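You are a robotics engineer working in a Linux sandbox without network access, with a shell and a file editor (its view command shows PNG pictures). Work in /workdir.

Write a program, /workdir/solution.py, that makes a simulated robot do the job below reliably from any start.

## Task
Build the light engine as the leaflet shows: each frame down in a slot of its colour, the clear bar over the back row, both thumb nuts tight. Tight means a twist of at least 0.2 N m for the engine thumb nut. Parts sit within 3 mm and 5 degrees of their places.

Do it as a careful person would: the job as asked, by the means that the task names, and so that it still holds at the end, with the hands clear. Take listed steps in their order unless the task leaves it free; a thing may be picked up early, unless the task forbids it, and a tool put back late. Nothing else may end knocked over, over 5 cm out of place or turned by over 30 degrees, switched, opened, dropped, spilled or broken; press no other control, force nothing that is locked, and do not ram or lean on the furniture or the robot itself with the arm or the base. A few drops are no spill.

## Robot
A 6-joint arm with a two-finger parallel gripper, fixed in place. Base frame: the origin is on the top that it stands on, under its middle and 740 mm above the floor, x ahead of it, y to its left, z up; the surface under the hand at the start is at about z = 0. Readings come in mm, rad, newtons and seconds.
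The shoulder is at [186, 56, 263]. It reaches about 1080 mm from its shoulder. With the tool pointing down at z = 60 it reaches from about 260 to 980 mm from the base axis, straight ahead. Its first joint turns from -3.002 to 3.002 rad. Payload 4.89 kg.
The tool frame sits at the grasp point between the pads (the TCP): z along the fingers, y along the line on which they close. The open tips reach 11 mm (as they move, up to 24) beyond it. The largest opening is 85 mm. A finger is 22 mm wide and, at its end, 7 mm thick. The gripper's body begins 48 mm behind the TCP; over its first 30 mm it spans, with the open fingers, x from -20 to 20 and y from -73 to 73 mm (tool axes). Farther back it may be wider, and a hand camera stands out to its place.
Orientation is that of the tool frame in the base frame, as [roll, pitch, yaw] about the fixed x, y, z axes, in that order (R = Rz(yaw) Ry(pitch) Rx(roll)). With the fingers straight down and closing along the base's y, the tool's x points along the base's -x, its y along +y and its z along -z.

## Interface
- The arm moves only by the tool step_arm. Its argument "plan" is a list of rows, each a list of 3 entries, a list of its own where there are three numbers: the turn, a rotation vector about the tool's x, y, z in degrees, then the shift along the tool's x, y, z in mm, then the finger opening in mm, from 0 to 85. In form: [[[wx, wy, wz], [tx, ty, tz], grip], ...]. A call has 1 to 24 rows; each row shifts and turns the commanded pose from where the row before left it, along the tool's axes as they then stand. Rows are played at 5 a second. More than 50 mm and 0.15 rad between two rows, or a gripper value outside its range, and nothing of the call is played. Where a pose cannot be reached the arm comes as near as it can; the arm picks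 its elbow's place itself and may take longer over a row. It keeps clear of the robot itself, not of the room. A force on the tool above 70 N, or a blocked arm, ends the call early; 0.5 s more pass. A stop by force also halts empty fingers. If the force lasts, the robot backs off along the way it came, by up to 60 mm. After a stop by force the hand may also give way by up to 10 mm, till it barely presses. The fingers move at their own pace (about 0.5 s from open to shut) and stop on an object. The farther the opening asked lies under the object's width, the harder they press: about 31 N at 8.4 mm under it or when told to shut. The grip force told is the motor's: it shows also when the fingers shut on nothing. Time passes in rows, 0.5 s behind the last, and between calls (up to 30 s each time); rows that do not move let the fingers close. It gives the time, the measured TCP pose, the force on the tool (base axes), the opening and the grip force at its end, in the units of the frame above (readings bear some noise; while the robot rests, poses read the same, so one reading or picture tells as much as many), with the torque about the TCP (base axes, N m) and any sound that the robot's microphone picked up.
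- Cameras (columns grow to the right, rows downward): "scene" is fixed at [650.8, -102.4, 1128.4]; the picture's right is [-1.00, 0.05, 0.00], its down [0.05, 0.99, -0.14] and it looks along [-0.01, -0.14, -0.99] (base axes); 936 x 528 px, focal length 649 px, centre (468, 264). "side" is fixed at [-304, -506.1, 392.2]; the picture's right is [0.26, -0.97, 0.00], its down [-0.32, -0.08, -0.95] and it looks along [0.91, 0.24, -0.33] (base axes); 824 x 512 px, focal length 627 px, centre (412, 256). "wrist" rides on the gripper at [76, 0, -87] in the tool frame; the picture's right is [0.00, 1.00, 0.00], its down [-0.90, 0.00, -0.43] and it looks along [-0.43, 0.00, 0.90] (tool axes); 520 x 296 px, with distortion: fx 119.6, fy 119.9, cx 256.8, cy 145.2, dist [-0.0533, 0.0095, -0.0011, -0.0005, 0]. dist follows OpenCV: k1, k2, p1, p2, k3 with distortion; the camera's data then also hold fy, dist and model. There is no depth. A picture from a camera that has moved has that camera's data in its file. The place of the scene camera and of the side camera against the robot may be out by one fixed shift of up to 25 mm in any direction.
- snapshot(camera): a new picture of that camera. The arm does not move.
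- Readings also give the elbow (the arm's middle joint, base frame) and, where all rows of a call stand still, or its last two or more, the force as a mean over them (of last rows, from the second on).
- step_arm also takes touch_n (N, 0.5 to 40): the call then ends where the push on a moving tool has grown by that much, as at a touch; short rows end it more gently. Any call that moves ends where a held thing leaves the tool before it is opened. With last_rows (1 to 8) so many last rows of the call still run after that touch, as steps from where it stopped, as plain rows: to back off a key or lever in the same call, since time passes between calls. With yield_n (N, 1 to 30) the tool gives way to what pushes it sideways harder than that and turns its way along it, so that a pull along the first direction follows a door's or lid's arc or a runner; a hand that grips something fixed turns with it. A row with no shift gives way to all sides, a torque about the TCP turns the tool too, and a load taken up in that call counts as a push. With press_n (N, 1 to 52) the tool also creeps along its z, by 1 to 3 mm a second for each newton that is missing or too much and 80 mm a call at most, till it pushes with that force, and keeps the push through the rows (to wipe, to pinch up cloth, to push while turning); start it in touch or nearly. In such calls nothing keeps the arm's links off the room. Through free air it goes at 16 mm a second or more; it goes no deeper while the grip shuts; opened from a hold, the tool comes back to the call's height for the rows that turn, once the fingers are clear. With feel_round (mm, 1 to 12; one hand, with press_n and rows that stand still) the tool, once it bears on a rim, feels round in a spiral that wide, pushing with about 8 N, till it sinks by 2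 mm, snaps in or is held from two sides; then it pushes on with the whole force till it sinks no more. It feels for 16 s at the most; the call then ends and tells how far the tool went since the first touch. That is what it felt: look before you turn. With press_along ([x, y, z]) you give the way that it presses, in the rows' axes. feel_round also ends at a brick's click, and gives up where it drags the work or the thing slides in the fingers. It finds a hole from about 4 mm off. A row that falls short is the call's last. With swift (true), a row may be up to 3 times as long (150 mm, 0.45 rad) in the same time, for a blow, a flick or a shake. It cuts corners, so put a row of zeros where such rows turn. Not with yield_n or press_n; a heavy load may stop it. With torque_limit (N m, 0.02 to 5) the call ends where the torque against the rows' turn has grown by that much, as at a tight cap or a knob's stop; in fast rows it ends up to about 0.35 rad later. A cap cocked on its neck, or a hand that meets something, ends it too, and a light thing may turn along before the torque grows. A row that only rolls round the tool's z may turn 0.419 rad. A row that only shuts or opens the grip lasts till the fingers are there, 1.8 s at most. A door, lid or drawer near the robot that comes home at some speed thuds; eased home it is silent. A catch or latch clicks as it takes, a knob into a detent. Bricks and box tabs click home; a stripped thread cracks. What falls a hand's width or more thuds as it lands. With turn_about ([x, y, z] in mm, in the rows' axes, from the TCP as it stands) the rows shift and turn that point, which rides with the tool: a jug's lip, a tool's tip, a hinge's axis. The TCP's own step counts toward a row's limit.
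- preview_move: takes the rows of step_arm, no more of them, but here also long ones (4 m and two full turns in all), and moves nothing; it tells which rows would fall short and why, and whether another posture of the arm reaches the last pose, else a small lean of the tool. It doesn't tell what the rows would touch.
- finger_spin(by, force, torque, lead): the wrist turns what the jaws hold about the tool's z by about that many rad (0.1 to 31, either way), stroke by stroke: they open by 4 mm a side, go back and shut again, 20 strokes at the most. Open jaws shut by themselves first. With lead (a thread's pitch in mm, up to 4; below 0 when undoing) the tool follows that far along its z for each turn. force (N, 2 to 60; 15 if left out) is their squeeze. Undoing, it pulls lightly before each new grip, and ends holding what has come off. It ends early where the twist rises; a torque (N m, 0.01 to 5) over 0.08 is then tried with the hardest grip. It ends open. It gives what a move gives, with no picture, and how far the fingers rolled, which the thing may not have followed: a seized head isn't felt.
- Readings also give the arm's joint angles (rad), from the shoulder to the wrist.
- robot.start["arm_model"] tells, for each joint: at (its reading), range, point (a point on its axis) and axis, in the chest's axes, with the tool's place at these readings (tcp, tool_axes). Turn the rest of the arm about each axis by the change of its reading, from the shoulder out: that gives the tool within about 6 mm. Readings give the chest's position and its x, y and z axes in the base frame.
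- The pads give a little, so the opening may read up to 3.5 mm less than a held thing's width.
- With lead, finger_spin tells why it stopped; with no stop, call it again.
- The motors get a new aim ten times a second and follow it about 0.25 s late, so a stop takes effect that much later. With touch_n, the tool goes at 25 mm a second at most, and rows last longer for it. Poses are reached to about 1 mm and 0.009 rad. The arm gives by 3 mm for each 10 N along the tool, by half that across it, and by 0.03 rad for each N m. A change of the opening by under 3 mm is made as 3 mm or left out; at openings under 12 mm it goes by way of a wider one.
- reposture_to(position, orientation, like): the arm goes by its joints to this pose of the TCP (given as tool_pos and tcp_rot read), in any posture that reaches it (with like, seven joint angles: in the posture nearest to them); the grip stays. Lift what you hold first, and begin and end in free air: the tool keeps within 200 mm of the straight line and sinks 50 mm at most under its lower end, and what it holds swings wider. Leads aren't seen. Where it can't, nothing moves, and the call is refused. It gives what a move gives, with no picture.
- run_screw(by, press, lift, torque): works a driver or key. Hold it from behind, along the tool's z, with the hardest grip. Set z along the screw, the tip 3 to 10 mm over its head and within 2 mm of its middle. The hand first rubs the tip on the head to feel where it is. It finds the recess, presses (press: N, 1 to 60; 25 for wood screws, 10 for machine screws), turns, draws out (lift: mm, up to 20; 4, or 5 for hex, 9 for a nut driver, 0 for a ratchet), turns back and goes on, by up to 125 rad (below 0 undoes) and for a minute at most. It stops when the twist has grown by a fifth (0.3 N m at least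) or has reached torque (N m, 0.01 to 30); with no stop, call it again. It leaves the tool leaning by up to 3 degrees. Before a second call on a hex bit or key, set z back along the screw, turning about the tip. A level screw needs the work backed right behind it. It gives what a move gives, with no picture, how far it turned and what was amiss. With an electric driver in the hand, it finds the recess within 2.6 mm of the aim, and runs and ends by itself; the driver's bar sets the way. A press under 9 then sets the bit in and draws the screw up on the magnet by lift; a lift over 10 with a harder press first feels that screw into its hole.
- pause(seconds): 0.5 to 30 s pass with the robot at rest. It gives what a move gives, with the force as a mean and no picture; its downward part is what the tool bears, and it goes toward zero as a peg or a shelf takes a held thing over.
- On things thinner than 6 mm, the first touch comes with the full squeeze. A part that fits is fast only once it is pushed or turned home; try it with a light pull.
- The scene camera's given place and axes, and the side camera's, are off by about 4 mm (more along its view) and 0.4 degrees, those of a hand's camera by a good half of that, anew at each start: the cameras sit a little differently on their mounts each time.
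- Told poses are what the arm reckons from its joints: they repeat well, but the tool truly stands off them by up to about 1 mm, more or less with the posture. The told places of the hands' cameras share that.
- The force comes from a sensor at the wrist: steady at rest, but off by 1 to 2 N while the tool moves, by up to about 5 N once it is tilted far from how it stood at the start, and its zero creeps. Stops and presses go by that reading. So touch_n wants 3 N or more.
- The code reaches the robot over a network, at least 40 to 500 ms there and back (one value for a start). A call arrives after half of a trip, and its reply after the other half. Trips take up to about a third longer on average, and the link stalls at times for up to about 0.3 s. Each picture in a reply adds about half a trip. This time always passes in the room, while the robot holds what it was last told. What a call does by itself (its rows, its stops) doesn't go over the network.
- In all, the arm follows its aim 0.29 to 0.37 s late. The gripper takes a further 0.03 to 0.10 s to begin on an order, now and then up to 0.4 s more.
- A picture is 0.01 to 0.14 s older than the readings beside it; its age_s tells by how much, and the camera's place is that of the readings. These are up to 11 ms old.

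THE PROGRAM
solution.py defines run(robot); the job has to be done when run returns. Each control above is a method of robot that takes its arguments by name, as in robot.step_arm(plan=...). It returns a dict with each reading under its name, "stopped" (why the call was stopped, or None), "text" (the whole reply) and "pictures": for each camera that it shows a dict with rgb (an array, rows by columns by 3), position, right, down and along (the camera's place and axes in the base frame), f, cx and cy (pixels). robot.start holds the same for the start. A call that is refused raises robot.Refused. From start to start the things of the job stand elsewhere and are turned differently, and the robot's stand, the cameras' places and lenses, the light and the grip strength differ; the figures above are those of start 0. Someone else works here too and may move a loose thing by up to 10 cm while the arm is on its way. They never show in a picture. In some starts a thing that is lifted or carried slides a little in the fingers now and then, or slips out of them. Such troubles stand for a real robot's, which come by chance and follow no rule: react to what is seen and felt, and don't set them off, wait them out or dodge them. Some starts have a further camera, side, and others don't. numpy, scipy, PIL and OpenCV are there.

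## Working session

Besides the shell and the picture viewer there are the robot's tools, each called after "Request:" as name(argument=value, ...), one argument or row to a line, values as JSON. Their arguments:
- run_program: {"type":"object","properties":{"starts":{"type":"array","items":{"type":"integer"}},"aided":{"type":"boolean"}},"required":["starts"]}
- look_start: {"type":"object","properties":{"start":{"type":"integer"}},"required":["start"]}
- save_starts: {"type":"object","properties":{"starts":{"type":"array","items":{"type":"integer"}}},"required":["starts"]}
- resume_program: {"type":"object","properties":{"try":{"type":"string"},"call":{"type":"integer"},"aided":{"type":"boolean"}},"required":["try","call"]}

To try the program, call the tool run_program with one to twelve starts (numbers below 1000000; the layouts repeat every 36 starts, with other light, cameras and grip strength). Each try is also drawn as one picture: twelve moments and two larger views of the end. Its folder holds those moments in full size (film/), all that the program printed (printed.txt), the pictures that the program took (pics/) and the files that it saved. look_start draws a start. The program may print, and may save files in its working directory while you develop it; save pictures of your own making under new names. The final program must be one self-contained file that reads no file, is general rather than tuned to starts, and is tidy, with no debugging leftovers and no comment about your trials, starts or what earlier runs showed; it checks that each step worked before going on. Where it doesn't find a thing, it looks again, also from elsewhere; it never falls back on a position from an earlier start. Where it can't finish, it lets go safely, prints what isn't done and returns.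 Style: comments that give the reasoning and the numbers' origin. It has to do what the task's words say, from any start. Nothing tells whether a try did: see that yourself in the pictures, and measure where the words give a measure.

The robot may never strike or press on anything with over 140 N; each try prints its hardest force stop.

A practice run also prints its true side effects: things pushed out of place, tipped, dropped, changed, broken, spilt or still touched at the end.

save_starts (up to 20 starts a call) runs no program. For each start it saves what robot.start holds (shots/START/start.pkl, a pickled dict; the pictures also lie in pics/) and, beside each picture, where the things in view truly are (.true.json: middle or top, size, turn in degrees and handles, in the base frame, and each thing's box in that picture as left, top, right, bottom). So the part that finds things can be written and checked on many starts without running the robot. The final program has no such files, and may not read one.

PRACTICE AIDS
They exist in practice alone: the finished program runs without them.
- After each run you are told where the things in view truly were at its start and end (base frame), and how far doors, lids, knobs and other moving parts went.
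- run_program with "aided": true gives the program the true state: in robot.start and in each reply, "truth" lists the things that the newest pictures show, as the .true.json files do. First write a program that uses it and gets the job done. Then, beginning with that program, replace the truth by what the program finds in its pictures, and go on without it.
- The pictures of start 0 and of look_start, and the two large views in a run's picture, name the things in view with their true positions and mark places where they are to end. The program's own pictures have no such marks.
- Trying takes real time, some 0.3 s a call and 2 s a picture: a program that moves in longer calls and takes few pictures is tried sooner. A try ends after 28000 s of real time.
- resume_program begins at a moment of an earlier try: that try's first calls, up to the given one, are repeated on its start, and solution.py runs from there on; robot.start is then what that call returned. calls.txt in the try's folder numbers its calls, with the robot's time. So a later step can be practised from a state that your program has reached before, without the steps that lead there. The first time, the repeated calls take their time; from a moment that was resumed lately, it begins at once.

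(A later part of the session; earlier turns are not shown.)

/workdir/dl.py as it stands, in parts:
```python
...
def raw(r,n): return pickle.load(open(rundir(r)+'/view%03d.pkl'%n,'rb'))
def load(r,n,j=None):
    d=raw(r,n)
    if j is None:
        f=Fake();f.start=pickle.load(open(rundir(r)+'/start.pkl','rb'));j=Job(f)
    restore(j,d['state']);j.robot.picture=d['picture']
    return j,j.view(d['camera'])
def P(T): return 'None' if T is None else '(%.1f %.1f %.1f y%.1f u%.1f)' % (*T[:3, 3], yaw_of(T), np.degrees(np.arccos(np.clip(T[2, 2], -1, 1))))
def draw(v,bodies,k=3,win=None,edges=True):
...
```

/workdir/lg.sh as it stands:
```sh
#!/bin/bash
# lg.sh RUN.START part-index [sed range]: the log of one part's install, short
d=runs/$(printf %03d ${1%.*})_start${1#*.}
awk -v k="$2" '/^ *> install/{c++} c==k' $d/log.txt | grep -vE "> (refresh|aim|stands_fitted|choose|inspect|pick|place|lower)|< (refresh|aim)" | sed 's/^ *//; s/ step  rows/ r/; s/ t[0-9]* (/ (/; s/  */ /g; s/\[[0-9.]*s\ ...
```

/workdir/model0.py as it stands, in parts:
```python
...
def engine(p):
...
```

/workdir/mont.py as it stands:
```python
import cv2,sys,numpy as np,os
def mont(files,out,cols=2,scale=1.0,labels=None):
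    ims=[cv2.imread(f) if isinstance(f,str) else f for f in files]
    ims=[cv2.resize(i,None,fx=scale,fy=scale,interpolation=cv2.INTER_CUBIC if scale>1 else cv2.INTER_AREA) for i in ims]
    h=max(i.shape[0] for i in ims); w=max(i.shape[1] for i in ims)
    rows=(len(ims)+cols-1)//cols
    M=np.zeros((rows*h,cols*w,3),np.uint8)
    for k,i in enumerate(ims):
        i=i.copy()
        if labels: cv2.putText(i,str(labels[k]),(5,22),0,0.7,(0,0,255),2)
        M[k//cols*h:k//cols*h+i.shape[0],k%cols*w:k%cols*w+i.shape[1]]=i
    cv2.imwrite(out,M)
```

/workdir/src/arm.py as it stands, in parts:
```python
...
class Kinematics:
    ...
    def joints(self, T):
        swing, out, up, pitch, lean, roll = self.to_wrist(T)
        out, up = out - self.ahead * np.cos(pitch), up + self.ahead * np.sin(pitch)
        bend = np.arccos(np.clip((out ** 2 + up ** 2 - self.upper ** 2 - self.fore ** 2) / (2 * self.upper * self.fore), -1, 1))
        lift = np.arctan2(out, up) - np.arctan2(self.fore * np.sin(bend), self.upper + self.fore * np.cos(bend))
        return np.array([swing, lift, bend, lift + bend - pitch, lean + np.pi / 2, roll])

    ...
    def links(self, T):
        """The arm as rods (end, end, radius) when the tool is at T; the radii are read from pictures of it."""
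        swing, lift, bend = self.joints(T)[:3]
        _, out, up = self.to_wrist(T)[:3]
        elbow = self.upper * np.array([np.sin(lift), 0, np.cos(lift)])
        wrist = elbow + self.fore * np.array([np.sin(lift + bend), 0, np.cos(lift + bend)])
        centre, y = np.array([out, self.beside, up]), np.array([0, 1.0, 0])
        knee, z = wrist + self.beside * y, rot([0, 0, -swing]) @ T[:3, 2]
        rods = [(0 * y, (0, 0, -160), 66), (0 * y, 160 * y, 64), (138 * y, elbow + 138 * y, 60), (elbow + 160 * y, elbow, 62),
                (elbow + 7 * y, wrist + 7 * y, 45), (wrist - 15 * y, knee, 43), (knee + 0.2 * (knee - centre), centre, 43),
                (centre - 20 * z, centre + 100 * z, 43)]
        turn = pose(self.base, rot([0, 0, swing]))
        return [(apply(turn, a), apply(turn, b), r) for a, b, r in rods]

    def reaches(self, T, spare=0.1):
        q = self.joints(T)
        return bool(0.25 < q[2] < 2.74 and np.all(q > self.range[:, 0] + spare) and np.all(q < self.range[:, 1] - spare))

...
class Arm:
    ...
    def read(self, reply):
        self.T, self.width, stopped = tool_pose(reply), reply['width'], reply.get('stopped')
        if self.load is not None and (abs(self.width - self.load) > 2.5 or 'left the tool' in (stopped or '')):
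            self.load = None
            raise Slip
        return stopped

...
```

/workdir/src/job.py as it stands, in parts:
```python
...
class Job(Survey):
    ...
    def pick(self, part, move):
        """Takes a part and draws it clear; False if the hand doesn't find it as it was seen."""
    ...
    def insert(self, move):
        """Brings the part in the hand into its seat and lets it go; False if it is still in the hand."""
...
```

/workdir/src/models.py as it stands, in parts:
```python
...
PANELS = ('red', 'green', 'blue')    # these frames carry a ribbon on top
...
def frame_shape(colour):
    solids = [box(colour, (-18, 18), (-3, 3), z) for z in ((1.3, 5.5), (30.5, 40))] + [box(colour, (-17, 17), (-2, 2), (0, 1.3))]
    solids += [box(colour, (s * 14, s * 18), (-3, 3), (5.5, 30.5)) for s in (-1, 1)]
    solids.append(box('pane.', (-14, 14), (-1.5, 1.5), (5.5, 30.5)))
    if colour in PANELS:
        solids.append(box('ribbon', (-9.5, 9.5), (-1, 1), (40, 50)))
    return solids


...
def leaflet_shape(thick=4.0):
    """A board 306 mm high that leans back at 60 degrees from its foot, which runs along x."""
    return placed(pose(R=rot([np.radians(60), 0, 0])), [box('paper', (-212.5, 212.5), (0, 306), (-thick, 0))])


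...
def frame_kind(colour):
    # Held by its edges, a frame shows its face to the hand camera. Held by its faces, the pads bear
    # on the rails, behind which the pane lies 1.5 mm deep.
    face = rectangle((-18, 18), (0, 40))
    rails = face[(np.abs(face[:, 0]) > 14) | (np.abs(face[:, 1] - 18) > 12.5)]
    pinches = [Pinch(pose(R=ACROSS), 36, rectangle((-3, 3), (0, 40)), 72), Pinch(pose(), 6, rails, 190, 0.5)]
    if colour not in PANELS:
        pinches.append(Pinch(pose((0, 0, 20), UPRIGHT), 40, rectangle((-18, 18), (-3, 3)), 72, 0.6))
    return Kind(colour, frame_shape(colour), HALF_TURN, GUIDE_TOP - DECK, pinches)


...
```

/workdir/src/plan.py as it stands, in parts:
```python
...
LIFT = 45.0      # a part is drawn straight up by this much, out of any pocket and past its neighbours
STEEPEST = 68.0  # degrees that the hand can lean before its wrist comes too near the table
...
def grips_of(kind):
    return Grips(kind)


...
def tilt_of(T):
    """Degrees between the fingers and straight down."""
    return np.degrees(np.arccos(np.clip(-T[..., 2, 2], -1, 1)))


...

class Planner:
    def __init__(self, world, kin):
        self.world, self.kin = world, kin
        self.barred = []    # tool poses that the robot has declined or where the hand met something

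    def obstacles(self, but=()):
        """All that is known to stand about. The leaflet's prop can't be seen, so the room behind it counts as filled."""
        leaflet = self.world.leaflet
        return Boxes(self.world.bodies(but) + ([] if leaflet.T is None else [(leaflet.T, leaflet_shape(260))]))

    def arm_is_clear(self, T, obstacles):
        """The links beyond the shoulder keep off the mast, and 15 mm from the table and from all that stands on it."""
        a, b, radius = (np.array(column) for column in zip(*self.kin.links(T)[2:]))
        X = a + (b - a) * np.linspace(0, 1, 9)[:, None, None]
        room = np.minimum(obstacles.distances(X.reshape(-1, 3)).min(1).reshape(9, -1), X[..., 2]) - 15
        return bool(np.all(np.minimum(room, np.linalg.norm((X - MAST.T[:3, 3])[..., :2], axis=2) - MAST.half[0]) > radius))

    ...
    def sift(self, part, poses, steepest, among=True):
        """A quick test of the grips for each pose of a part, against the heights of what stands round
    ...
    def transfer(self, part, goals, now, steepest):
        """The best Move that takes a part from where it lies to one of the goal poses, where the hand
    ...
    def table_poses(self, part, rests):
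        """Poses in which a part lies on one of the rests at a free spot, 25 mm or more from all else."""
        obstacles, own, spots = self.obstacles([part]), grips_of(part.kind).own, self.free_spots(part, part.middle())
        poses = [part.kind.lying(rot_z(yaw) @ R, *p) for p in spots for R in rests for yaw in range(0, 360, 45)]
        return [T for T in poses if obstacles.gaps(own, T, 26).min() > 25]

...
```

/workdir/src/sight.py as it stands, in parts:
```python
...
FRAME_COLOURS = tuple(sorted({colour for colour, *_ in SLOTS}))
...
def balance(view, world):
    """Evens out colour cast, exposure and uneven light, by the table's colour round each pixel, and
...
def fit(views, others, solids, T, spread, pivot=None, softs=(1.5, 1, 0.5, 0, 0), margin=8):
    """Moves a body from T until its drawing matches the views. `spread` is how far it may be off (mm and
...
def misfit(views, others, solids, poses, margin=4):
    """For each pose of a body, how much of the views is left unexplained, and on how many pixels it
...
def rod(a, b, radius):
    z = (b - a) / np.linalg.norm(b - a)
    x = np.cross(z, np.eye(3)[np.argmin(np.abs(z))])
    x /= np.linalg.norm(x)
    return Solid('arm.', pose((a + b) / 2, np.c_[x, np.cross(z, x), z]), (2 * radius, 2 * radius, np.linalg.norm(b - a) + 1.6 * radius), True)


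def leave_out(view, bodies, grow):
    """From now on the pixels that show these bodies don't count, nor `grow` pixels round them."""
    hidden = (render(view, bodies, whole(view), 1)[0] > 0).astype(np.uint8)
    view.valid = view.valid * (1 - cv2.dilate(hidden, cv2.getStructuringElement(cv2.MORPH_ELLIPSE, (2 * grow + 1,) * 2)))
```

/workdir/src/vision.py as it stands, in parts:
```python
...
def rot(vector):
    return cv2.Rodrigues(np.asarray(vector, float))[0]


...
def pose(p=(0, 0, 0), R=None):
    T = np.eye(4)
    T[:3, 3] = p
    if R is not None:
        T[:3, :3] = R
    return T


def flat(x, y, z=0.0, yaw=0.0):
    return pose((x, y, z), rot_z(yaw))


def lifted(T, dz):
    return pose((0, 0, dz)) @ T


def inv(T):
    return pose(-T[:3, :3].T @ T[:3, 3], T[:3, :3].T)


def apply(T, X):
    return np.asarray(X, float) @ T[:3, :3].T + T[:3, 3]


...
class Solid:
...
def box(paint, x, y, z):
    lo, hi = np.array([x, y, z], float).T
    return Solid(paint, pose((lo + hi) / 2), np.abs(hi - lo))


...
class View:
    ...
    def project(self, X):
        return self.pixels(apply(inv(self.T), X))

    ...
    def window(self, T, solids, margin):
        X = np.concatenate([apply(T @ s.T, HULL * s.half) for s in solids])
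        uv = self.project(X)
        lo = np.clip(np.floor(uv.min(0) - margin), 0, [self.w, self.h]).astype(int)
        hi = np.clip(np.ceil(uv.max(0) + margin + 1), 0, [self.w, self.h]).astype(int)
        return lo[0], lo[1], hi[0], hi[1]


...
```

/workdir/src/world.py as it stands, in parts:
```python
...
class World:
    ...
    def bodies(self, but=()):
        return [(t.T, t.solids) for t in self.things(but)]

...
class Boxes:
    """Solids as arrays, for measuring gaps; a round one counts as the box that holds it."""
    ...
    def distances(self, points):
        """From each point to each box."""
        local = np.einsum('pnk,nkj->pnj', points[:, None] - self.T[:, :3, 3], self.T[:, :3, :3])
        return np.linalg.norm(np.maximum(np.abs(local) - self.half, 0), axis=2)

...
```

View /workdir/v/a.png

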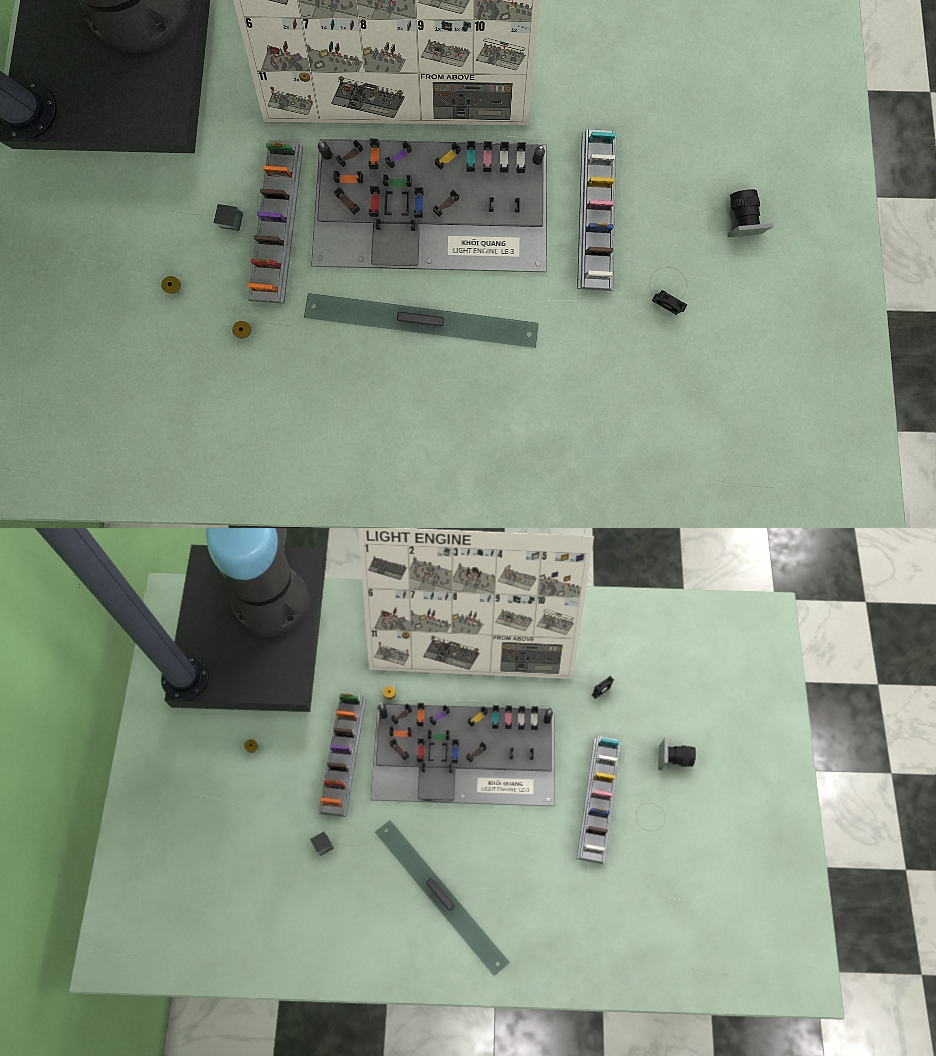

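```bash
cd /workdir && export OMP_NUM_THREADS=1 OPENBLAS_NUM_THREADS=1; cat > ed.py <<'EOF'
def sub(f,a,b,n=1):
    s=open(f).read(); assert a in s,(f,a); open(f,'w').write(s.replace(a,b,n))
EOF
python3 - <<'EOF'
from ed import sub
sub('src/plan.py','''        """All that is known to stand about. The leaflet's prop can't be seen, so the room behind it counts as filled."""
        leaflet = self.world.leaflet
        return Boxes(self.world.bodies(but) + ([] if leaflet.T is None else [(leaflet.T, leaflet_shape(260))]))
''','''        return Obstacles(self.world.bodies(but), self.world.leaflet.T)
''')
sub('src/plan.py','''class Planner:
''','''class Obstacles(Boxes):
    """All that stands about. The leaflet's prop can't be seen, so for the hand the room behind it counts as filled."""

    def __init__(self, bodies, leaflet):
        super().__init__(bodies + ([] if leaflet is None else [(leaflet, leaflet_shape(260))]))
        self.seen = Boxes(bodies)


class Planner:
''')
sub('src/plan.py','obstacles.distances(X.reshape(-1, 3))','obstacles.seen.distances(X.reshape(-1, 3))')
EOF
./lg.sh 26.1 17 '1,22p' | cut -c1-220
```

```text
> install <lens (1028.4 -70.5 0.0 y-134.0 u0.0)>
> advance <lens (1028.4 -70.5 0.0 y-134.0 u0.0)> (547.5 -232.6 12.0 y0.1 u0.0)
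< choose None 
> relocate <lens (1028.4 -70.5 0.0 y-134.0 u0.0)> [1028.4 -70.5 24. ]
> examine <lens None> [1028.4 -70.5 24. ]
#967 r9 (985.0 3.4 174.6 y120.2 u145.1) F [-1.8 0. -0.1] w54.0 
#968 VIEW 162 wrist
#970 r13 (984.4 -96.4 142.9 y-149.3 u145.1) F [-2.3 -0.2 1.9] w54.0 
#971 r1 (984.5 -96.3 124.7 y-149.8 u145.0) F [-2.5 -0.2 2.5] w54.0 
#972 VIEW 163 wrist
#974 r17 (956.2 -30.1 107.4 y-29.5 u155.1) F [-2. -0.8 0.2] w54.0 
#975 VIEW 164 wrist
= presence (1028.9 -69.6 48.0 y46.3 u180.0) 2.88
< examine True 
< relocate None 
< advance None 
> advance <lens (1028.9 -69.6 48.0 y46.3 u180.0)> (547.5 -232.6 12.0 y0.1 u0.0)
< choose None 
> relocate <lens (1028.9 -69.6 48.0 y46.3 u180.0)> [1028.9 -69.6 24. ]
> examine <lens None> [1028.9 -69.6 24. ]
#977 r1 (956.8 -28.3 107.0 y-29.4 u154.8) F [-1.7 -0.2 0.6] w54.0 
#978 VIEW 165 wrist
```

```bash
cd /workdir && export OMP_NUM_THREADS=1 OPENBLAS_NUM_THREADS=1; cat > /tmp/a.py <<'EOF'
import sys; sys.path.insert(0,'/workdir')
from dl import *
import collections
j,v=load('26.1',161);w=j.world;pl=j.planner;part=w.parts[16];seat=w.engine.T@part.seat
print(P(part.T),pl.kin.base,P(w.leaflet.T))
grips=grips_of(part.kind);ob=pl.obstacles([part])
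starts,ups=pl.sift(part,[part.T],STEEPEST);ends,downs=pl.sift(part,[seat],50)
c=collections.Counter()
for g in np.flatnonzero(np.isfinite(ups).any(0)):
    T=starts[0]@grips.G[g]
    r='reach' if not pl.kin.reaches(T) else 'reachup' if not pl.kin.reaches(lifted(T,LIFT)) else 'arm' if not pl.arm_is_clear(T,ob) else 'ok'
    if r in('ok','reachup'): c[grips.width[g],round(tilt_of(T)),r,bool(np.isfinite(downs[0,g]))]+=1
for k in sorted(c): print(k,c[k])
t=time.time();m=pl.transfer(part,[seat],j.arm.T,50);print(m and (m.width,P(m.pick.T)),time.time()-t)
g=pl.table_poses(part,[part.T[:3,:3]]);t=time.time();m=pl.transfer(part,g,j.arm.T,68);print(len(g),m and (m.width,P(m.pick.T)),time.time()-t)
ims=[]
for n in (162,163,164):
    j,v=load('26.1',n,j);win=v.window(pose((1029,-70,24)),[Solid('a',pose(),(80,80,50))],2);ims.append(cv2.resize(draw(v,[],6,win,False),(500,500)))
mont(ims,'v/a.png',3,1)
EOF
python3 /tmp/a.py
```

```text
(1028.4 -70.5 0.0 y-134.0 u0.0) [ 59.   0. 263.] (451.7 -16.7 0.0 y-0.1 u0.0)
(np.int64(6), 22, 'reachup', True) 8
(np.int64(40), 15, 'reachup', True) 2
None 1.7868764400482178
24 None 22.936094522476196
```

View /workdir/v/a.png

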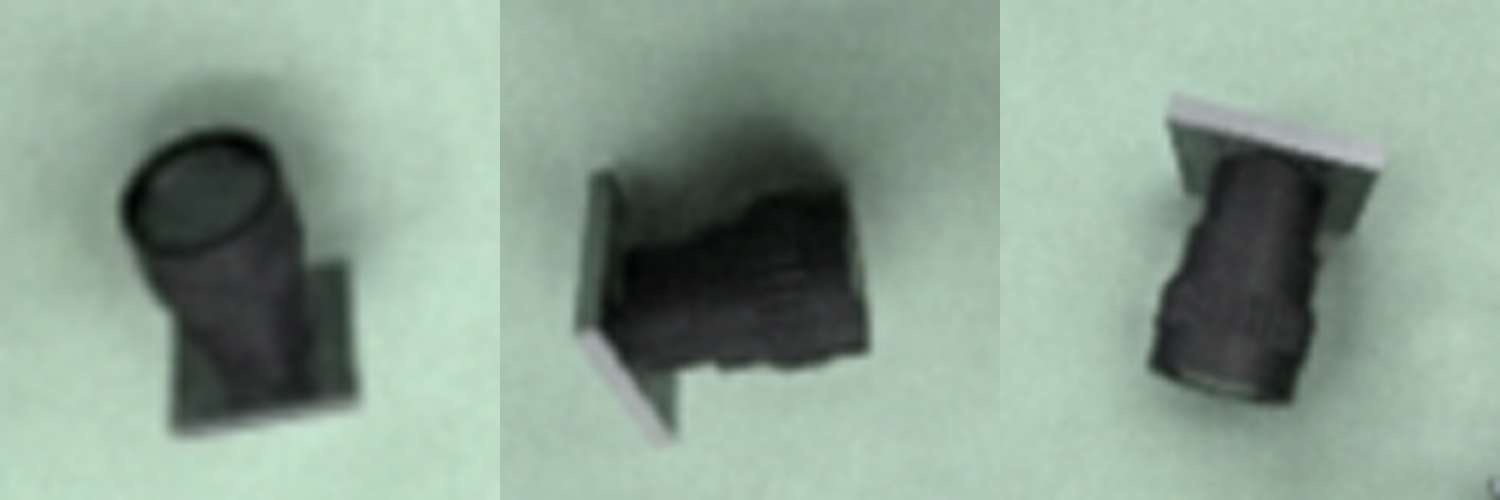

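```bash
cd /workdir && export OMP_NUM_THREADS=1 OPENBLAS_NUM_THREADS=1; cat > /tmp/a.py <<'EOF'
import sys; sys.path.insert(0,'/workdir')
from dl import *
import collections
j,v=load('26.1',161);w=j.world;pl=j.planner;part=w.parts[16];seat=w.engine.T@part.seat
grips=grips_of(part.kind);ob=pl.obstacles([part])
starts,ups=pl.sift(part,[part.T],STEEPEST)
c=collections.Counter()
for g in range(len(grips.G)):
    T=starts[0]@grips.G[g]
    if T[0,2]<0.05 or tilt_of(T)>68: continue
    r='reach' if not pl.kin.reaches(T) else 'reachup' if not pl.kin.reaches(lifted(T,LIFT)) else 'arm' if not pl.arm_is_clear(T,ob) else 'ok'
    c[int(grips.width[g]),round(tilt_of(T)),r,bool(np.isfinite(ups[0,g])),round(pl.kin.joints(T)[2],1).item()]+=1
print('; '.join('%s %d'%(k,c[k]) for k in sorted(c)))
print(pl.kin.range, pl.kin.upper,pl.kin.fore,pl.kin.hand)
print([(p.name,P(p.T)) for p in w.parts[15:]],[P(r.T) for r in w.racks])
EOF
python3 /tmp/a.py
```

```text
(6, 8, 'reach', True, 0.0) 46; (6, 15, 'reach', True, 0.0) 56; (6, 22, 'arm', True, 0.3) 6; (6, 22, 'reach', True, 0.0) 18; (6, 22, 'reach', True, 0.1) 12; (6, 22, 'reach', True, 0.2) 20; (6, 22, 'reachup', True, 0.3) 8; (6, 30, 'arm', True, 0.4) 36; (6, 30, 'arm', True, 0.5) 24; (6, 38, 'arm', True, 0.5) 26; (6, 38, 'arm', True, 0.6) 38; (6, 45, 'arm', True, 0.6) 44; (6, 45, 'arm', True, 0.7) 16; (6, 52, 'arm', True, 0.6) 4; (6, 52, 'arm', True, 0.7) 56; (6, 60, 'arm', False, 0.7) 3; (6, 60, 'arm', True, 0.7) 69; (6, 67, 'arm', False, 0.6) 28; (6, 67, 'arm', True, 0.6) 40; (40, 8, 'reach', False, 0.0) 156; (40, 8, 'reach', True, 0.0) 318; (40, 15, 'arm', False, 0.3) 36; (40, 15, 'arm', False, 0.4) 34; (40, 15, 'arm', True, 0.3) 62; (40, 15, 'arm', True, 0.4) 80; (40, 15, 'arm', True, 0.5) 4; (40, 15, 'reach', False, 0.0) 44; (40, 15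, 'reach', False, 0.1) 10; (40, 15, 'reach', False, 0.2) 22; (40, 15, 'reach', True, 0.0) 82; (40, 15, 'reach', True, 0.1) 18; (40, 15, 'reach', True, 0.2) 44; (40, 15, 'reachup', True, 0.3) 2; (40, 23, 'arm', False, 0.3) 8; (40, 23, 'arm', False, 0.4) 32; (40, 23, 'arm', False, 0.5) 58; (40, 23, 'arm', False, 0.6) 36; (40, 23, 'arm', True, 0.3) 18; (40, 23, 'arm', True, 0.4) 70; (40, 23, 'arm', True, 0.5) 96; (40, 23, 'arm', True, 0.6) 94; (40, 30, 'arm', False, 0.5) 6; (40, 30, 'arm', False, 0.6) 58; (40, 30, 'arm', False, 0.7) 56; (40, 30, 'arm', True, 0.5) 34; (40, 30, 'arm', True, 0.6) 110; (40, 30, 'arm', True, 0.7) 124; (40, 30, 'arm', True, 0.8) 2; (40, 38, 'arm', False, 0.6) 4; (40, 38, 'arm', False, 0.7) 82; (40, 38, 'arm', False, 0.8) 30; (40, 38, 'arm', True, 0.6) 24; (40, 38, 'arm', True, 0.7) 124; (40, 38, 'arm', True, 0.8) 96; (40, 45, 'arm', False, 0.7) 40; (40, 45, 'arm', False, 0.8) 48; (40, 45, 'arm', True, 0.7) 90; (40, 45, 'arm', True, 0.8) 144; (40, 45, 'arm', True, 0.9) 6; (40, 52, 'arm', False, 0.7) 53; (40, 52, 'arm', False, 0.8) 62; (40, 52, 'arm', True, 0.7) 69; (40, 52, 'arm', True, 0.8) 138; (40, 52, 'arm', True, 0.9) 6; (40, 60, 'arm', False, 0.6) 4; (40, 60, 'arm', False, 0.7) 126; (40, 60, 'arm', False, 0.8) 53; (40, 60, 'arm', True, 0.6) 4; (40, 60, 'arm', True, 0.7) 66; (40, 60, 'arm', True, 0.8) 47; (40, 68, 'arm', False, 0.5) 17; (40, 68, 'arm', False, 0.6) 136; (40, 68, 'arm', False, 0.7) 92; (40, 68, 'arm', True, 0.5) 3; (40, 68, 'arm', True, 0.6) 30; (40, 68, 'arm', True, 0.7) 36; (52, 8, 'reach', True, 0.0) 102; (52, 15, 'reach', True, 0.0) 94; (52, 23, 'arm', True, 0.3) 56; (52, 23, 'reach', True, 0.0) 2; (52, 23, 'reach', True, 0.1) 8; (52, 23, 'reach', True, 0.2) 34; (52, 30, 'arm', False, 0.4) 2; (52, 30, 'arm', False, 0.5) 8;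 (52, 30, 'arm', True, 0.4) 38; (52, 30, 'arm', True, 0.5) 66; (52, 38, 'arm', False, 0.5) 8; (52, 38, 'arm', False, 0.6) 18; (52, 38, 'arm', True, 0.5) 42; (52, 38, 'arm', True, 0.6) 76; (52, 45, 'arm', False, 0.6) 52; (52, 45, 'arm', True, 0.5) 12; (52, 45, 'arm', True, 0.6) 100; (52, 45, 'arm', True, 0.7) 24; (52, 52, 'arm', False, 0.5) 15; (52, 52, 'arm', False, 0.6) 89; (52, 52, 'arm', True, 0.5) 21; (52, 52, 'arm', True, 0.6) 95; (52, 52, 'arm', True, 0.7) 28; (52, 60, 'arm', False, 0.4) 12; (52, 60, 'arm', False, 0.5) 137; (52, 60, 'arm', False, 0.6) 61; (52, 60, 'arm', True, 0.4) 8; (52, 60, 'arm', True, 0.5) 43; (52, 60, 'arm', True, 0.6) 59; (52, 68, 'arm', False, 0.3) 115; (52, 68, 'arm', False, 0.4) 118; (52, 68, 'arm', False, 0.5) 54; (52, 68, 'arm', True, 0.3) 17; (52, 68, 'arm', True, 0.4) 24; (52, 68, 'arm', True, 0.5) 36; (52, 68, 'reach', False, 0.2) 45; (52, 68, 'reach', True, 0.2) 3
[[-2.97  2.97]
 [-1.66  1.95]
 [ 0.03  2.86]
 [-1.15  4.76]
 [-2.97  2.97]
 [-3.05  3.05]] 424.99252834095284 391.9528980750473 242.07297
[('fan', '(712.4 -168.3 12.0 y0.1 u0.0)'), ('lens', '(1028.4 -70.5 0.0 y-134.0 u0.0)'), ('bar', '(622.1 -425.0 -0.0 y41.9 u0.0)'), ('nut', '(263.2 -213.2 0.0 y-12.1 u0.0)'), ('nut', '(205.5 -157.9 0.0 y6.0 u0.0)')] ['(881.9 -216.7 -0.0 y163.4 u0.0)', '(336.1 -284.6 -0.0 y177.7 u0.0)']
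```

```bash
cd /workdir && export OMP_NUM_THREADS=1 OPENBLAS_NUM_THREADS=1; cat > /tmp/a.py <<'EOF'
import sys; sys.path.insert(0,'/workdir')
from dl import *
import collections
j,v=load('26.1',161);w=j.world;pl=j.planner;part=w.parts[16];seat=w.engine.T@part.seat
grips=grips_of(part.kind);ob=Boxes([(w.leaflet.T,w.leaflet.solids)])
starts,ups=pl.sift(part,[part.T],STEEPEST)
best={}
for g in np.flatnonzero(np.isfinite(ups[0])):
    T=starts[0]@grips.G[g]
    if not pl.kin.reaches(T): continue
    a,b,r=(np.array(c) for c in zip(*pl.kin.links(T)[2:]))
    X=a+(b-a)*np.linspace(0,1,41)[:,None,None]
    d=ob.distances(X.reshape(-1,3)).min(1).reshape(41,-1).min(0)
    k=(int(grips.width[g]),round(tilt_of(T)))
    if k not in best or d[0]>best[k][0]: best[k]=d
for k in sorted(best): print(k,best[k].round())
for n in (162,163,164):
    T=raw('26.1',n)['state']['T'];a,b,r=(np.array(c) for c in zip(*pl.kin.links(T)[2:]))
    X=a+(b-a)*np.linspace(0,1,41)[:,None,None];print(ob.distances(X.reshape(-1,3)).min(1).reshape(41,-1).min(0).round())
j,v=load('26.1',1,j);st=raw('26.1',161)['state'];v.T=st['scene']
cv2.imwrite('v/a.png',draw(v,[(st['leaflet'],w.leaflet.solids),(pose(),[rod(*l) for l in pl.kin.links(j.arm.T)])],2)[:800,:1500])
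EOF
python3 /tmp/a.py
```

```text
(6, 22) [ 53. 141. 266. 318. 301. 385.]
(6, 30) [ 60. 166. 289. 313. 296. 379.]
(6, 38) [ 64. 181. 303. 307. 290. 373.]
(6, 45) [ 66. 191. 311. 299. 282. 366.]
(6, 52) [ 66. 196. 315. 290. 273. 358.]
(6, 60) [ 66. 195. 313. 280. 263. 352.]
(6, 67) [ 64. 186. 303. 274. 258. 348.]
(40, 15) [ 40.  95. 210. 227. 207. 323.]
(40, 23) [ 46. 113. 197. 196. 176. 289.]
(40, 30) [ 47. 119. 178. 170. 151. 259.]
(40, 38) [ 46. 115. 155. 151. 133. 232.]
(40, 45) [ 42. 103. 133. 139. 124. 210.]
(40, 52) [ 34.  84. 111. 131. 125. 193.]
(40, 60) [ 23.  57.  87. 127. 135. 179.]
(40, 68) [  9.  20.  64. 128. 153. 173.]
(52, 23) [ 32.  71. 198. 239. 220. 333.]
(52, 30) [ 37.  88. 195. 210. 191. 300.]
(52, 38) [ 37.  89. 176. 187. 169. 270.]
(52, 45) [ 34.  81. 154. 170. 154. 243.]
(52, 52) [ 27.  62. 131. 160. 148. 222.]
(52, 60) [ 17.  33. 108. 155. 152. 206.]
(52, 68) [  7.   0.  84. 156. 165. 196.]
[ 75. 182. 178. 174. 154. 273.]
[ 78. 234. 331. 269. 253. 337.]
[ 83. 218. 222. 150. 133. 239.]
```

View /workdir/v/a.png

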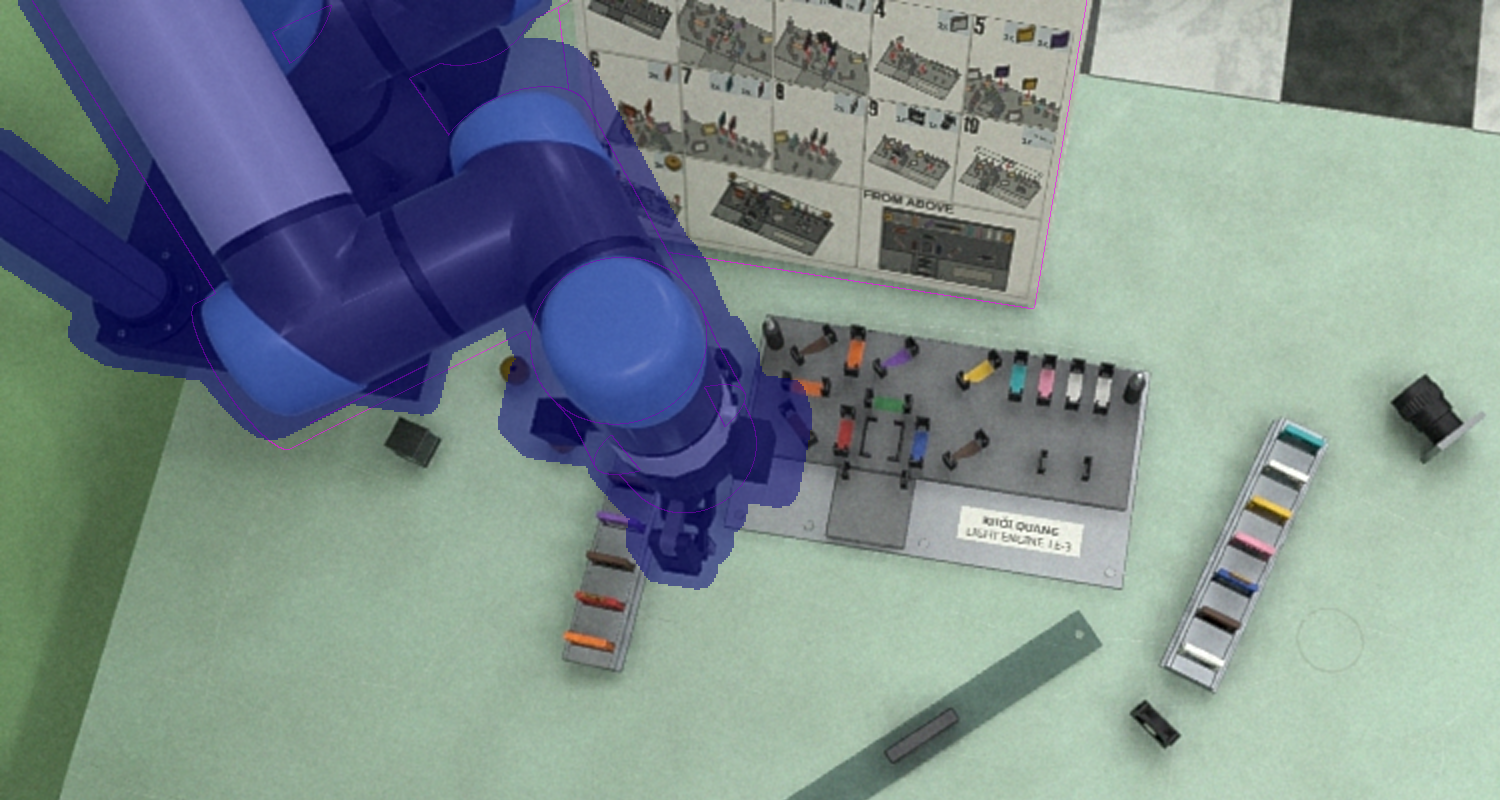

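```bash
cd /workdir && export OMP_NUM_THREADS=1 OPENBLAS_NUM_THREADS=1; python3 - <<'EOF'
from ed import sub
sub('src/plan.py','''and 15 mm from the table and from all that stands on it."""''','''and 10 mm from the table and from all that stands on it."""''')
sub('src/plan.py','''np.linspace(0, 1, 9)[:, None, None]''','''np.linspace(0, 1, 15)[:, None, None]''')
sub('src/plan.py','''.min(1).reshape(9, -1), X[..., 2]) - 15''','''.min(1).reshape(X.shape[:2]), X[..., 2]) - 10''')
sub('src/arm.py','(138 * y, elbow + 138 * y, 60)','(138 * y, elbow + 138 * y, 52)')
EOF
cat > ex.py <<'EOF'
import re,glob,sys
def examines(r):
    """(install index, name, point, views, pose text, presence) of each examine in a run's log"""
    d='/workdir/runs/%03d_start%s'%(int(r.split('.')[0]),r.split('.')[1]);k=-1;out=[];cur=None
    for l in open(d+'/log.txt'):
        l=l.strip()
        if l.startswith('> install'): k+=1
        if m:=re.match(r'> examine <(\w+) .*\[(.*)\]',l): cur=dict(k=k,name=m.group(1),point=list(map(float,m.group(2).split())),views=[],pose=None,pres=None)
        if cur:
            if m:=re.match(r'#\d+ VIEW (\d+)',l): cur['views'].append(int(m.group(1)))
            if m:=re.match(r'= presence (\(.*\)) (\S+)',l): cur['pose'],cur['pres']=m.group(1),float(m.group(2))
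            if l.startswith('< examine'): out.append(cur);cur=None
    return out
if __name__=='__main__':
    for e in examines(sys.argv[1]):
        if len(sys.argv)<3 or e['k']==int(sys.argv[2]): print(e['k'],e['name'],e['point'],e['views'],e['pose'],e['pres'])
EOF
cat > exs.py <<'EOF'
from dl import *
from ex import examines
# exs.py RUN.START:k:i ... : crops of examines
ims=[]
for a in sys.argv[1:]:
    r,k,i=a.split(':')[:3];half=float(a.split(':')[3]) if a.count(':')>2 else 32
    e=[e for e in examines(r) if e['k']==int(k)][int(i)];print(a,e['pose'],e['pres']);j=None
    for n in (e['views']*3)[:3]:
        j,v=load(r,n,j);c=v.project(np.array(e['point']));z=apply(inv(v.T),e['point'])[2];h=int(half*120/z*1.3)
        win=(max(int(c[0])-h,0),max(int(c[1])-h,0),min(int(c[0])+h,v.w),min(int(c[1])+h,v.h))
        v.rgb=255*(v.rgb/255)**0.7
        ims.append(cv2.resize(draw(v,[],4,win,False),(260,260),interpolation=cv2.INTER_CUBIC))
mont(ims,'v/a.png',6,1)
EOF
python3 exs.py 26.11:6:1 26.11:6:2 26.11:6:3 26.11:6:4 26.1:4:2 26.1:4:3 26.1:4:6 26.1:4:7 26.20:13:1 26.20:13:2
```

```text
26.11:6:1 (532.3 37.8 3.0 y-15.9 u90.0) 2.2
26.11:6:2 (631.1 -75.6 40.0 y-179.7 u180.0) 2.84
26.11:6:3 (556.7 29.3 3.0 y-45.6 u90.0) 2.32
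26.11:6:4 (750.9 -46.3 40.0 y179.3 u180.0) 2.76
26.1:4:2 (365.7 -503.9 3.0 y0.1 u90.0) 2.58
26.1:4:3 (246.5 -554.7 40.0 y-179.2 u180.0) 3.04
26.1:4:6 (184.3 -384.8 3.0 y0.0 u90.0) 2.63
26.1:4:7 (183.5 -403.6 -0.0 y-0.2 u0.0) 2.99
26.20:13:1 (552.4 -198.8 3.0 y-89.7 u90.0) 2.25
26.20:13:2 (660.9 12.5 40.0 y-90.1 u180.0) 1.52
```

View /workdir/v/a.png

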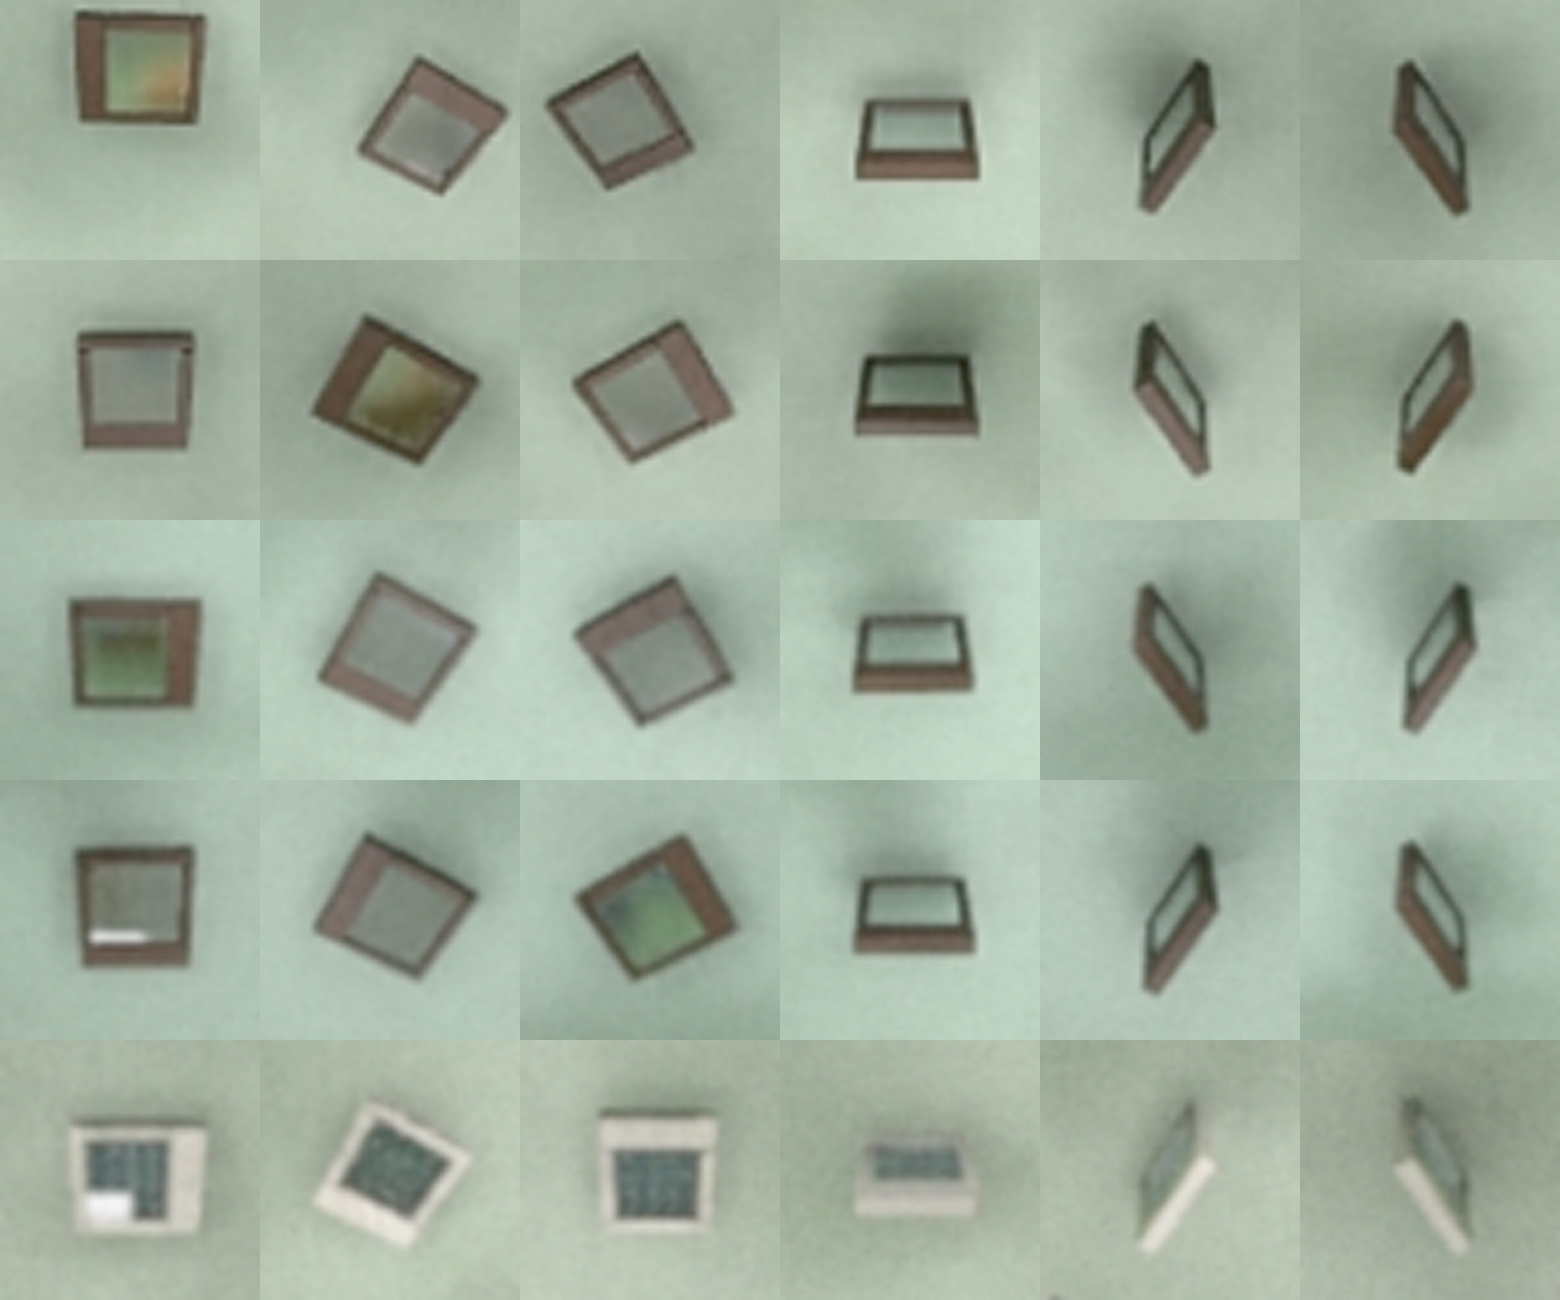

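```bash
cd /workdir && export OMP_NUM_THREADS=1 OPENBLAS_NUM_THREADS=1; cat > ds.py <<'EOF'
from dl import *
from ex import examines
import re
def pose_after(r,e):
    """the pose that an examine gave, from the next saved view's state"""
    for n in range(e['views'][-1]+1,e['views'][-1]+3):
        try: T=raw(r,n)['state']['parts'][e['k']]['T']
        except Exception: return None
        if T is not None: return T
def views_of(r,e):
    j=None;vs=[]
    for n in e['views']:
        j,v=load(r,n,j)
        if j.world.leaflet.T is not None: leave_out(v,[(j.world.leaflet.T,j.world.leaflet.solids)],3)
        balance(v,j.world);vs.append(v)
    return j,vs
RUNS=['26.%d'%s for s in (1,2,5,6,9,11,16,17,19,20)]
EOF
cat > /tmp/a.py <<'EOF'
import sys; sys.path.insert(0,'/workdir')
from ds import *
from scipy.optimize import minimize
def shape(c,lo,hi,side,th):
    s=[box(c,(-18,18),(-3,3),z) for z in ((1.3,lo),(hi,40))]+[box(c,(-17,17),(-2,2),(0,1.3))]
    s+=[box(c,(k*side,k*18),(-3,3),(lo,hi)) for k in (-1,1)]+[box('pane.',(-side,side),(-th,th),(lo,hi))]
    if c in PANELS: s.append(box('ribbon',(-9.5,9.5),(-1,1),(40,50)))
    return s
seen={}
for r in RUNS:
    for e in examines(r):
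        if e['name'] in FRAME_COLOURS and e['pose'] and ' 3.0 y' in e['pose'] and 'u90.0' in e['pose'] and e['pres']>1 and seen.get(e['name'],0)<2:
            T=pose_after(r,e)
            if T is None: continue
            seen[e['name']]=seen.get(e['name'],0)+1
            j,vs=views_of(r,e);o=j.world.bodies();x=[5.5,30.5,14,1.5]
            for it in range(2):
                for k,vals in enumerate((np.arange(2,7,.5),np.arange(29,34,.5),np.arange(13,16,.5),(0.25,0.5,1,1.5,2,2.5))):
                    L=[misfit(vs,o,shape(e['name'],*(x[:k]+[a]+x[k+1:])),[T])[0,0] for a in vals];x[k]=float(vals[np.argmin(L)])
                T=fit(vs,o,shape(e['name'],*x),T,(2,2,0,0,0,3),pose(T[:3,3]),(0.5,0))[0]
            print(r,e['name'],x,flush=True)
EOF
python3 /tmp/a.py
```

```text
26.1 brown [3.0, 30.5, 14.5, 1.0]
26.1 brown [4.0, 31.0, 14.5, 1.5]
26.2 pink [4.0, 30.5, 14.0, 2.0]
26.5 yellow [4.0, 30.5, 14.0, 0.25]
26.5 yellow [4.0, 30.5, 14.0, 0.25]
26.5 purple [4.5, 30.5, 14.0, 0.25]
26.5 white [4.5, 29.5, 14.0, 1.0]
26.5 white [4.5, 30.5, 14.0, 2.0]
26.6 teal [4.5, 30.0, 14.5, 0.25]
26.6 teal [4.5, 30.5, 14.0, 0.25]
26.9 red [5.5, 30.0, 13.5, 2.5]
26.9 purple [5.5, 30.5, 14.0, 2.5]
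26.16 green [4.5, 30.5, 14.0, 1.0]
26.16 blue [4.5, 30.0, 14.0, 2.0]
26.16 orange [4.0, 30.0, 14.0, 0.25]
26.17 red [5.0, 30.5, 13.5, 2.5]
26.19 blue [4.0, 30.0, 14.0, 2.0]
26.19 orange [4.5, 30.5, 14.0, 0.25]
```

```bash
cd /workdir && export OMP_NUM_THREADS=1 OPENBLAS_NUM_THREADS=1; python3 - <<'EOF'
from ed import sub
sub('src/models.py','''((1.3, 5.5), (30.5, 40))]''','''((1.3, 4.2), (30.3, 40))]''')
sub('src/models.py','''(-3, 3), (5.5, 30.5)) for s''','''(-3, 3), (4.2, 30.3)) for s''')
sub('src/models.py','''(-14, 14), (-1.5, 1.5), (5.5, 30.5))''','''(-14, 14), (-1, 1), (4.2, 30.3))''')
sub('src/models.py','''(np.abs(face[:, 1] - 18) > 12.5)''','''(np.abs(face[:, 1] - 17) > 13)''')
sub('src/models.py','''behind which the pane lies 1.5 mm deep''','''behind which the pane lies 2 mm deep''')
EOF
cat > /tmp/a.py <<'EOF'
import sys; sys.path.insert(0,'/workdir')
from ds import *
FLIP=pose((0,0,40),rot([0,np.pi,0]))
for r in RUNS:
    out=[]
    for e in examines(r):
        if e['name'] in FRAME_COLOURS and e['name'] not in PANELS and e['pose'] and ('u180.0' in e['pose'] or 'u0.0' in e['pose']) and e['pres']>0.45:
            m=list(map(float,re.findall(r'-?[\d.]+',e['pose'])))
            T=flat(m[0],m[1],m[2]-40*(m[4]>90),m[3])
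            j,vs=views_of(r,e);o=j.world.bodies();s=j.world.parts[e['k']].solids
            Ts=[fit(vs,o,s,X,(2,2,0,0,0,3),pose(T[:3,3]),(0.5,0))[0] for X in (T,T@FLIP)]
            L=misfit(vs,o,s,Ts+[None])[:,0]
            out.append('%d%s z%.0f %s %.0f%%'%(e['k'],e['name'][:2],T[2,3],'D' if m[4]>90 else 'U',100*(L[1]-L[0])/(L[2]-L[0])))
    print(r,'; '.join(out),flush=True)
EOF
python3 /tmp/a.py
```

```text
26.1 4br z0 D -1%; 4br z0 D 0%; 4br z-0 U 3%; 5br z0 D -5%; 5br z-0 U 3%; 7ye z0 U 6%; 11te z12 U 18%; 13wh z-0 U 20%
26.2 5br z12 D -8%; 5br z0 D -1%; 5br z0 D -2%; 5br z0 D -1%; 5br z0 D 0%; 5br z0 D 0%; 5br z0 D -2%; 5br z0 D -3%; 9or z-0 U 6%; 12pi z-0 U 11%; 14wh z6 U 55%
26.5 6br z-0 U 3%; 7ye z-0 U 9%; 7ye z-0 U 4%; 8pu z-0 U 1%; 13wh z-0 U 7%; 14wh z-0 U 10%; 14wh z12 U 18%
26.6 4br z-0 U 5%; 8pu z12 D -14%; 8pu z12 D -7%; 8pu z12 D -6%; 8pu z12 D -6%; 8pu z12 D -5%; 8pu z12 D -8%; 8pu z12 D -6%; 8pu z12 D -5%; 8pu z12 U -2%; 11te z0 D 1%; 11te z-0 U 6%
26.9 8pu z-0 U 3%; 14wh z7 U 66%
26.11 6br z0 D -2%; 6br z0 D -1%; 6br z0 D 1%; 6br z0 D 1%; 6br z0 D 1%; 6br z0 D 2%; 13wh z6 U 67%
26.16 7ye z-0 U 3%; 10or z-0 U 10%; 11te z-0 U 4%
26.17 11te z-0 U 5%; 12pi z7 U 36%; 13wh z12 U 13%
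26.19 4br z12 D -247%; 10or z-0 U 9%; 11te z12 U 16%; 13wh z-0 U 12%; 14wh z-0 U 9%
26.20 4br z12 D -2%; 4br z0 D -3%; 4br z0 D -5%; 4br z0 D -2%; 4br z0 D -5%; 4br z0 D -2%; 4br z0 D -1%; 4br z0 D -3%; 5br z0 D -1%; 5br z0 D 2%; 5br z0 D 1%; 5br z-0 U 9%; 8pu z6 U 11%; 9or z-0 U 4%; 13wh z0 D 3%; 13wh z-0 U 10%; 14wh z-0 U 8%
```

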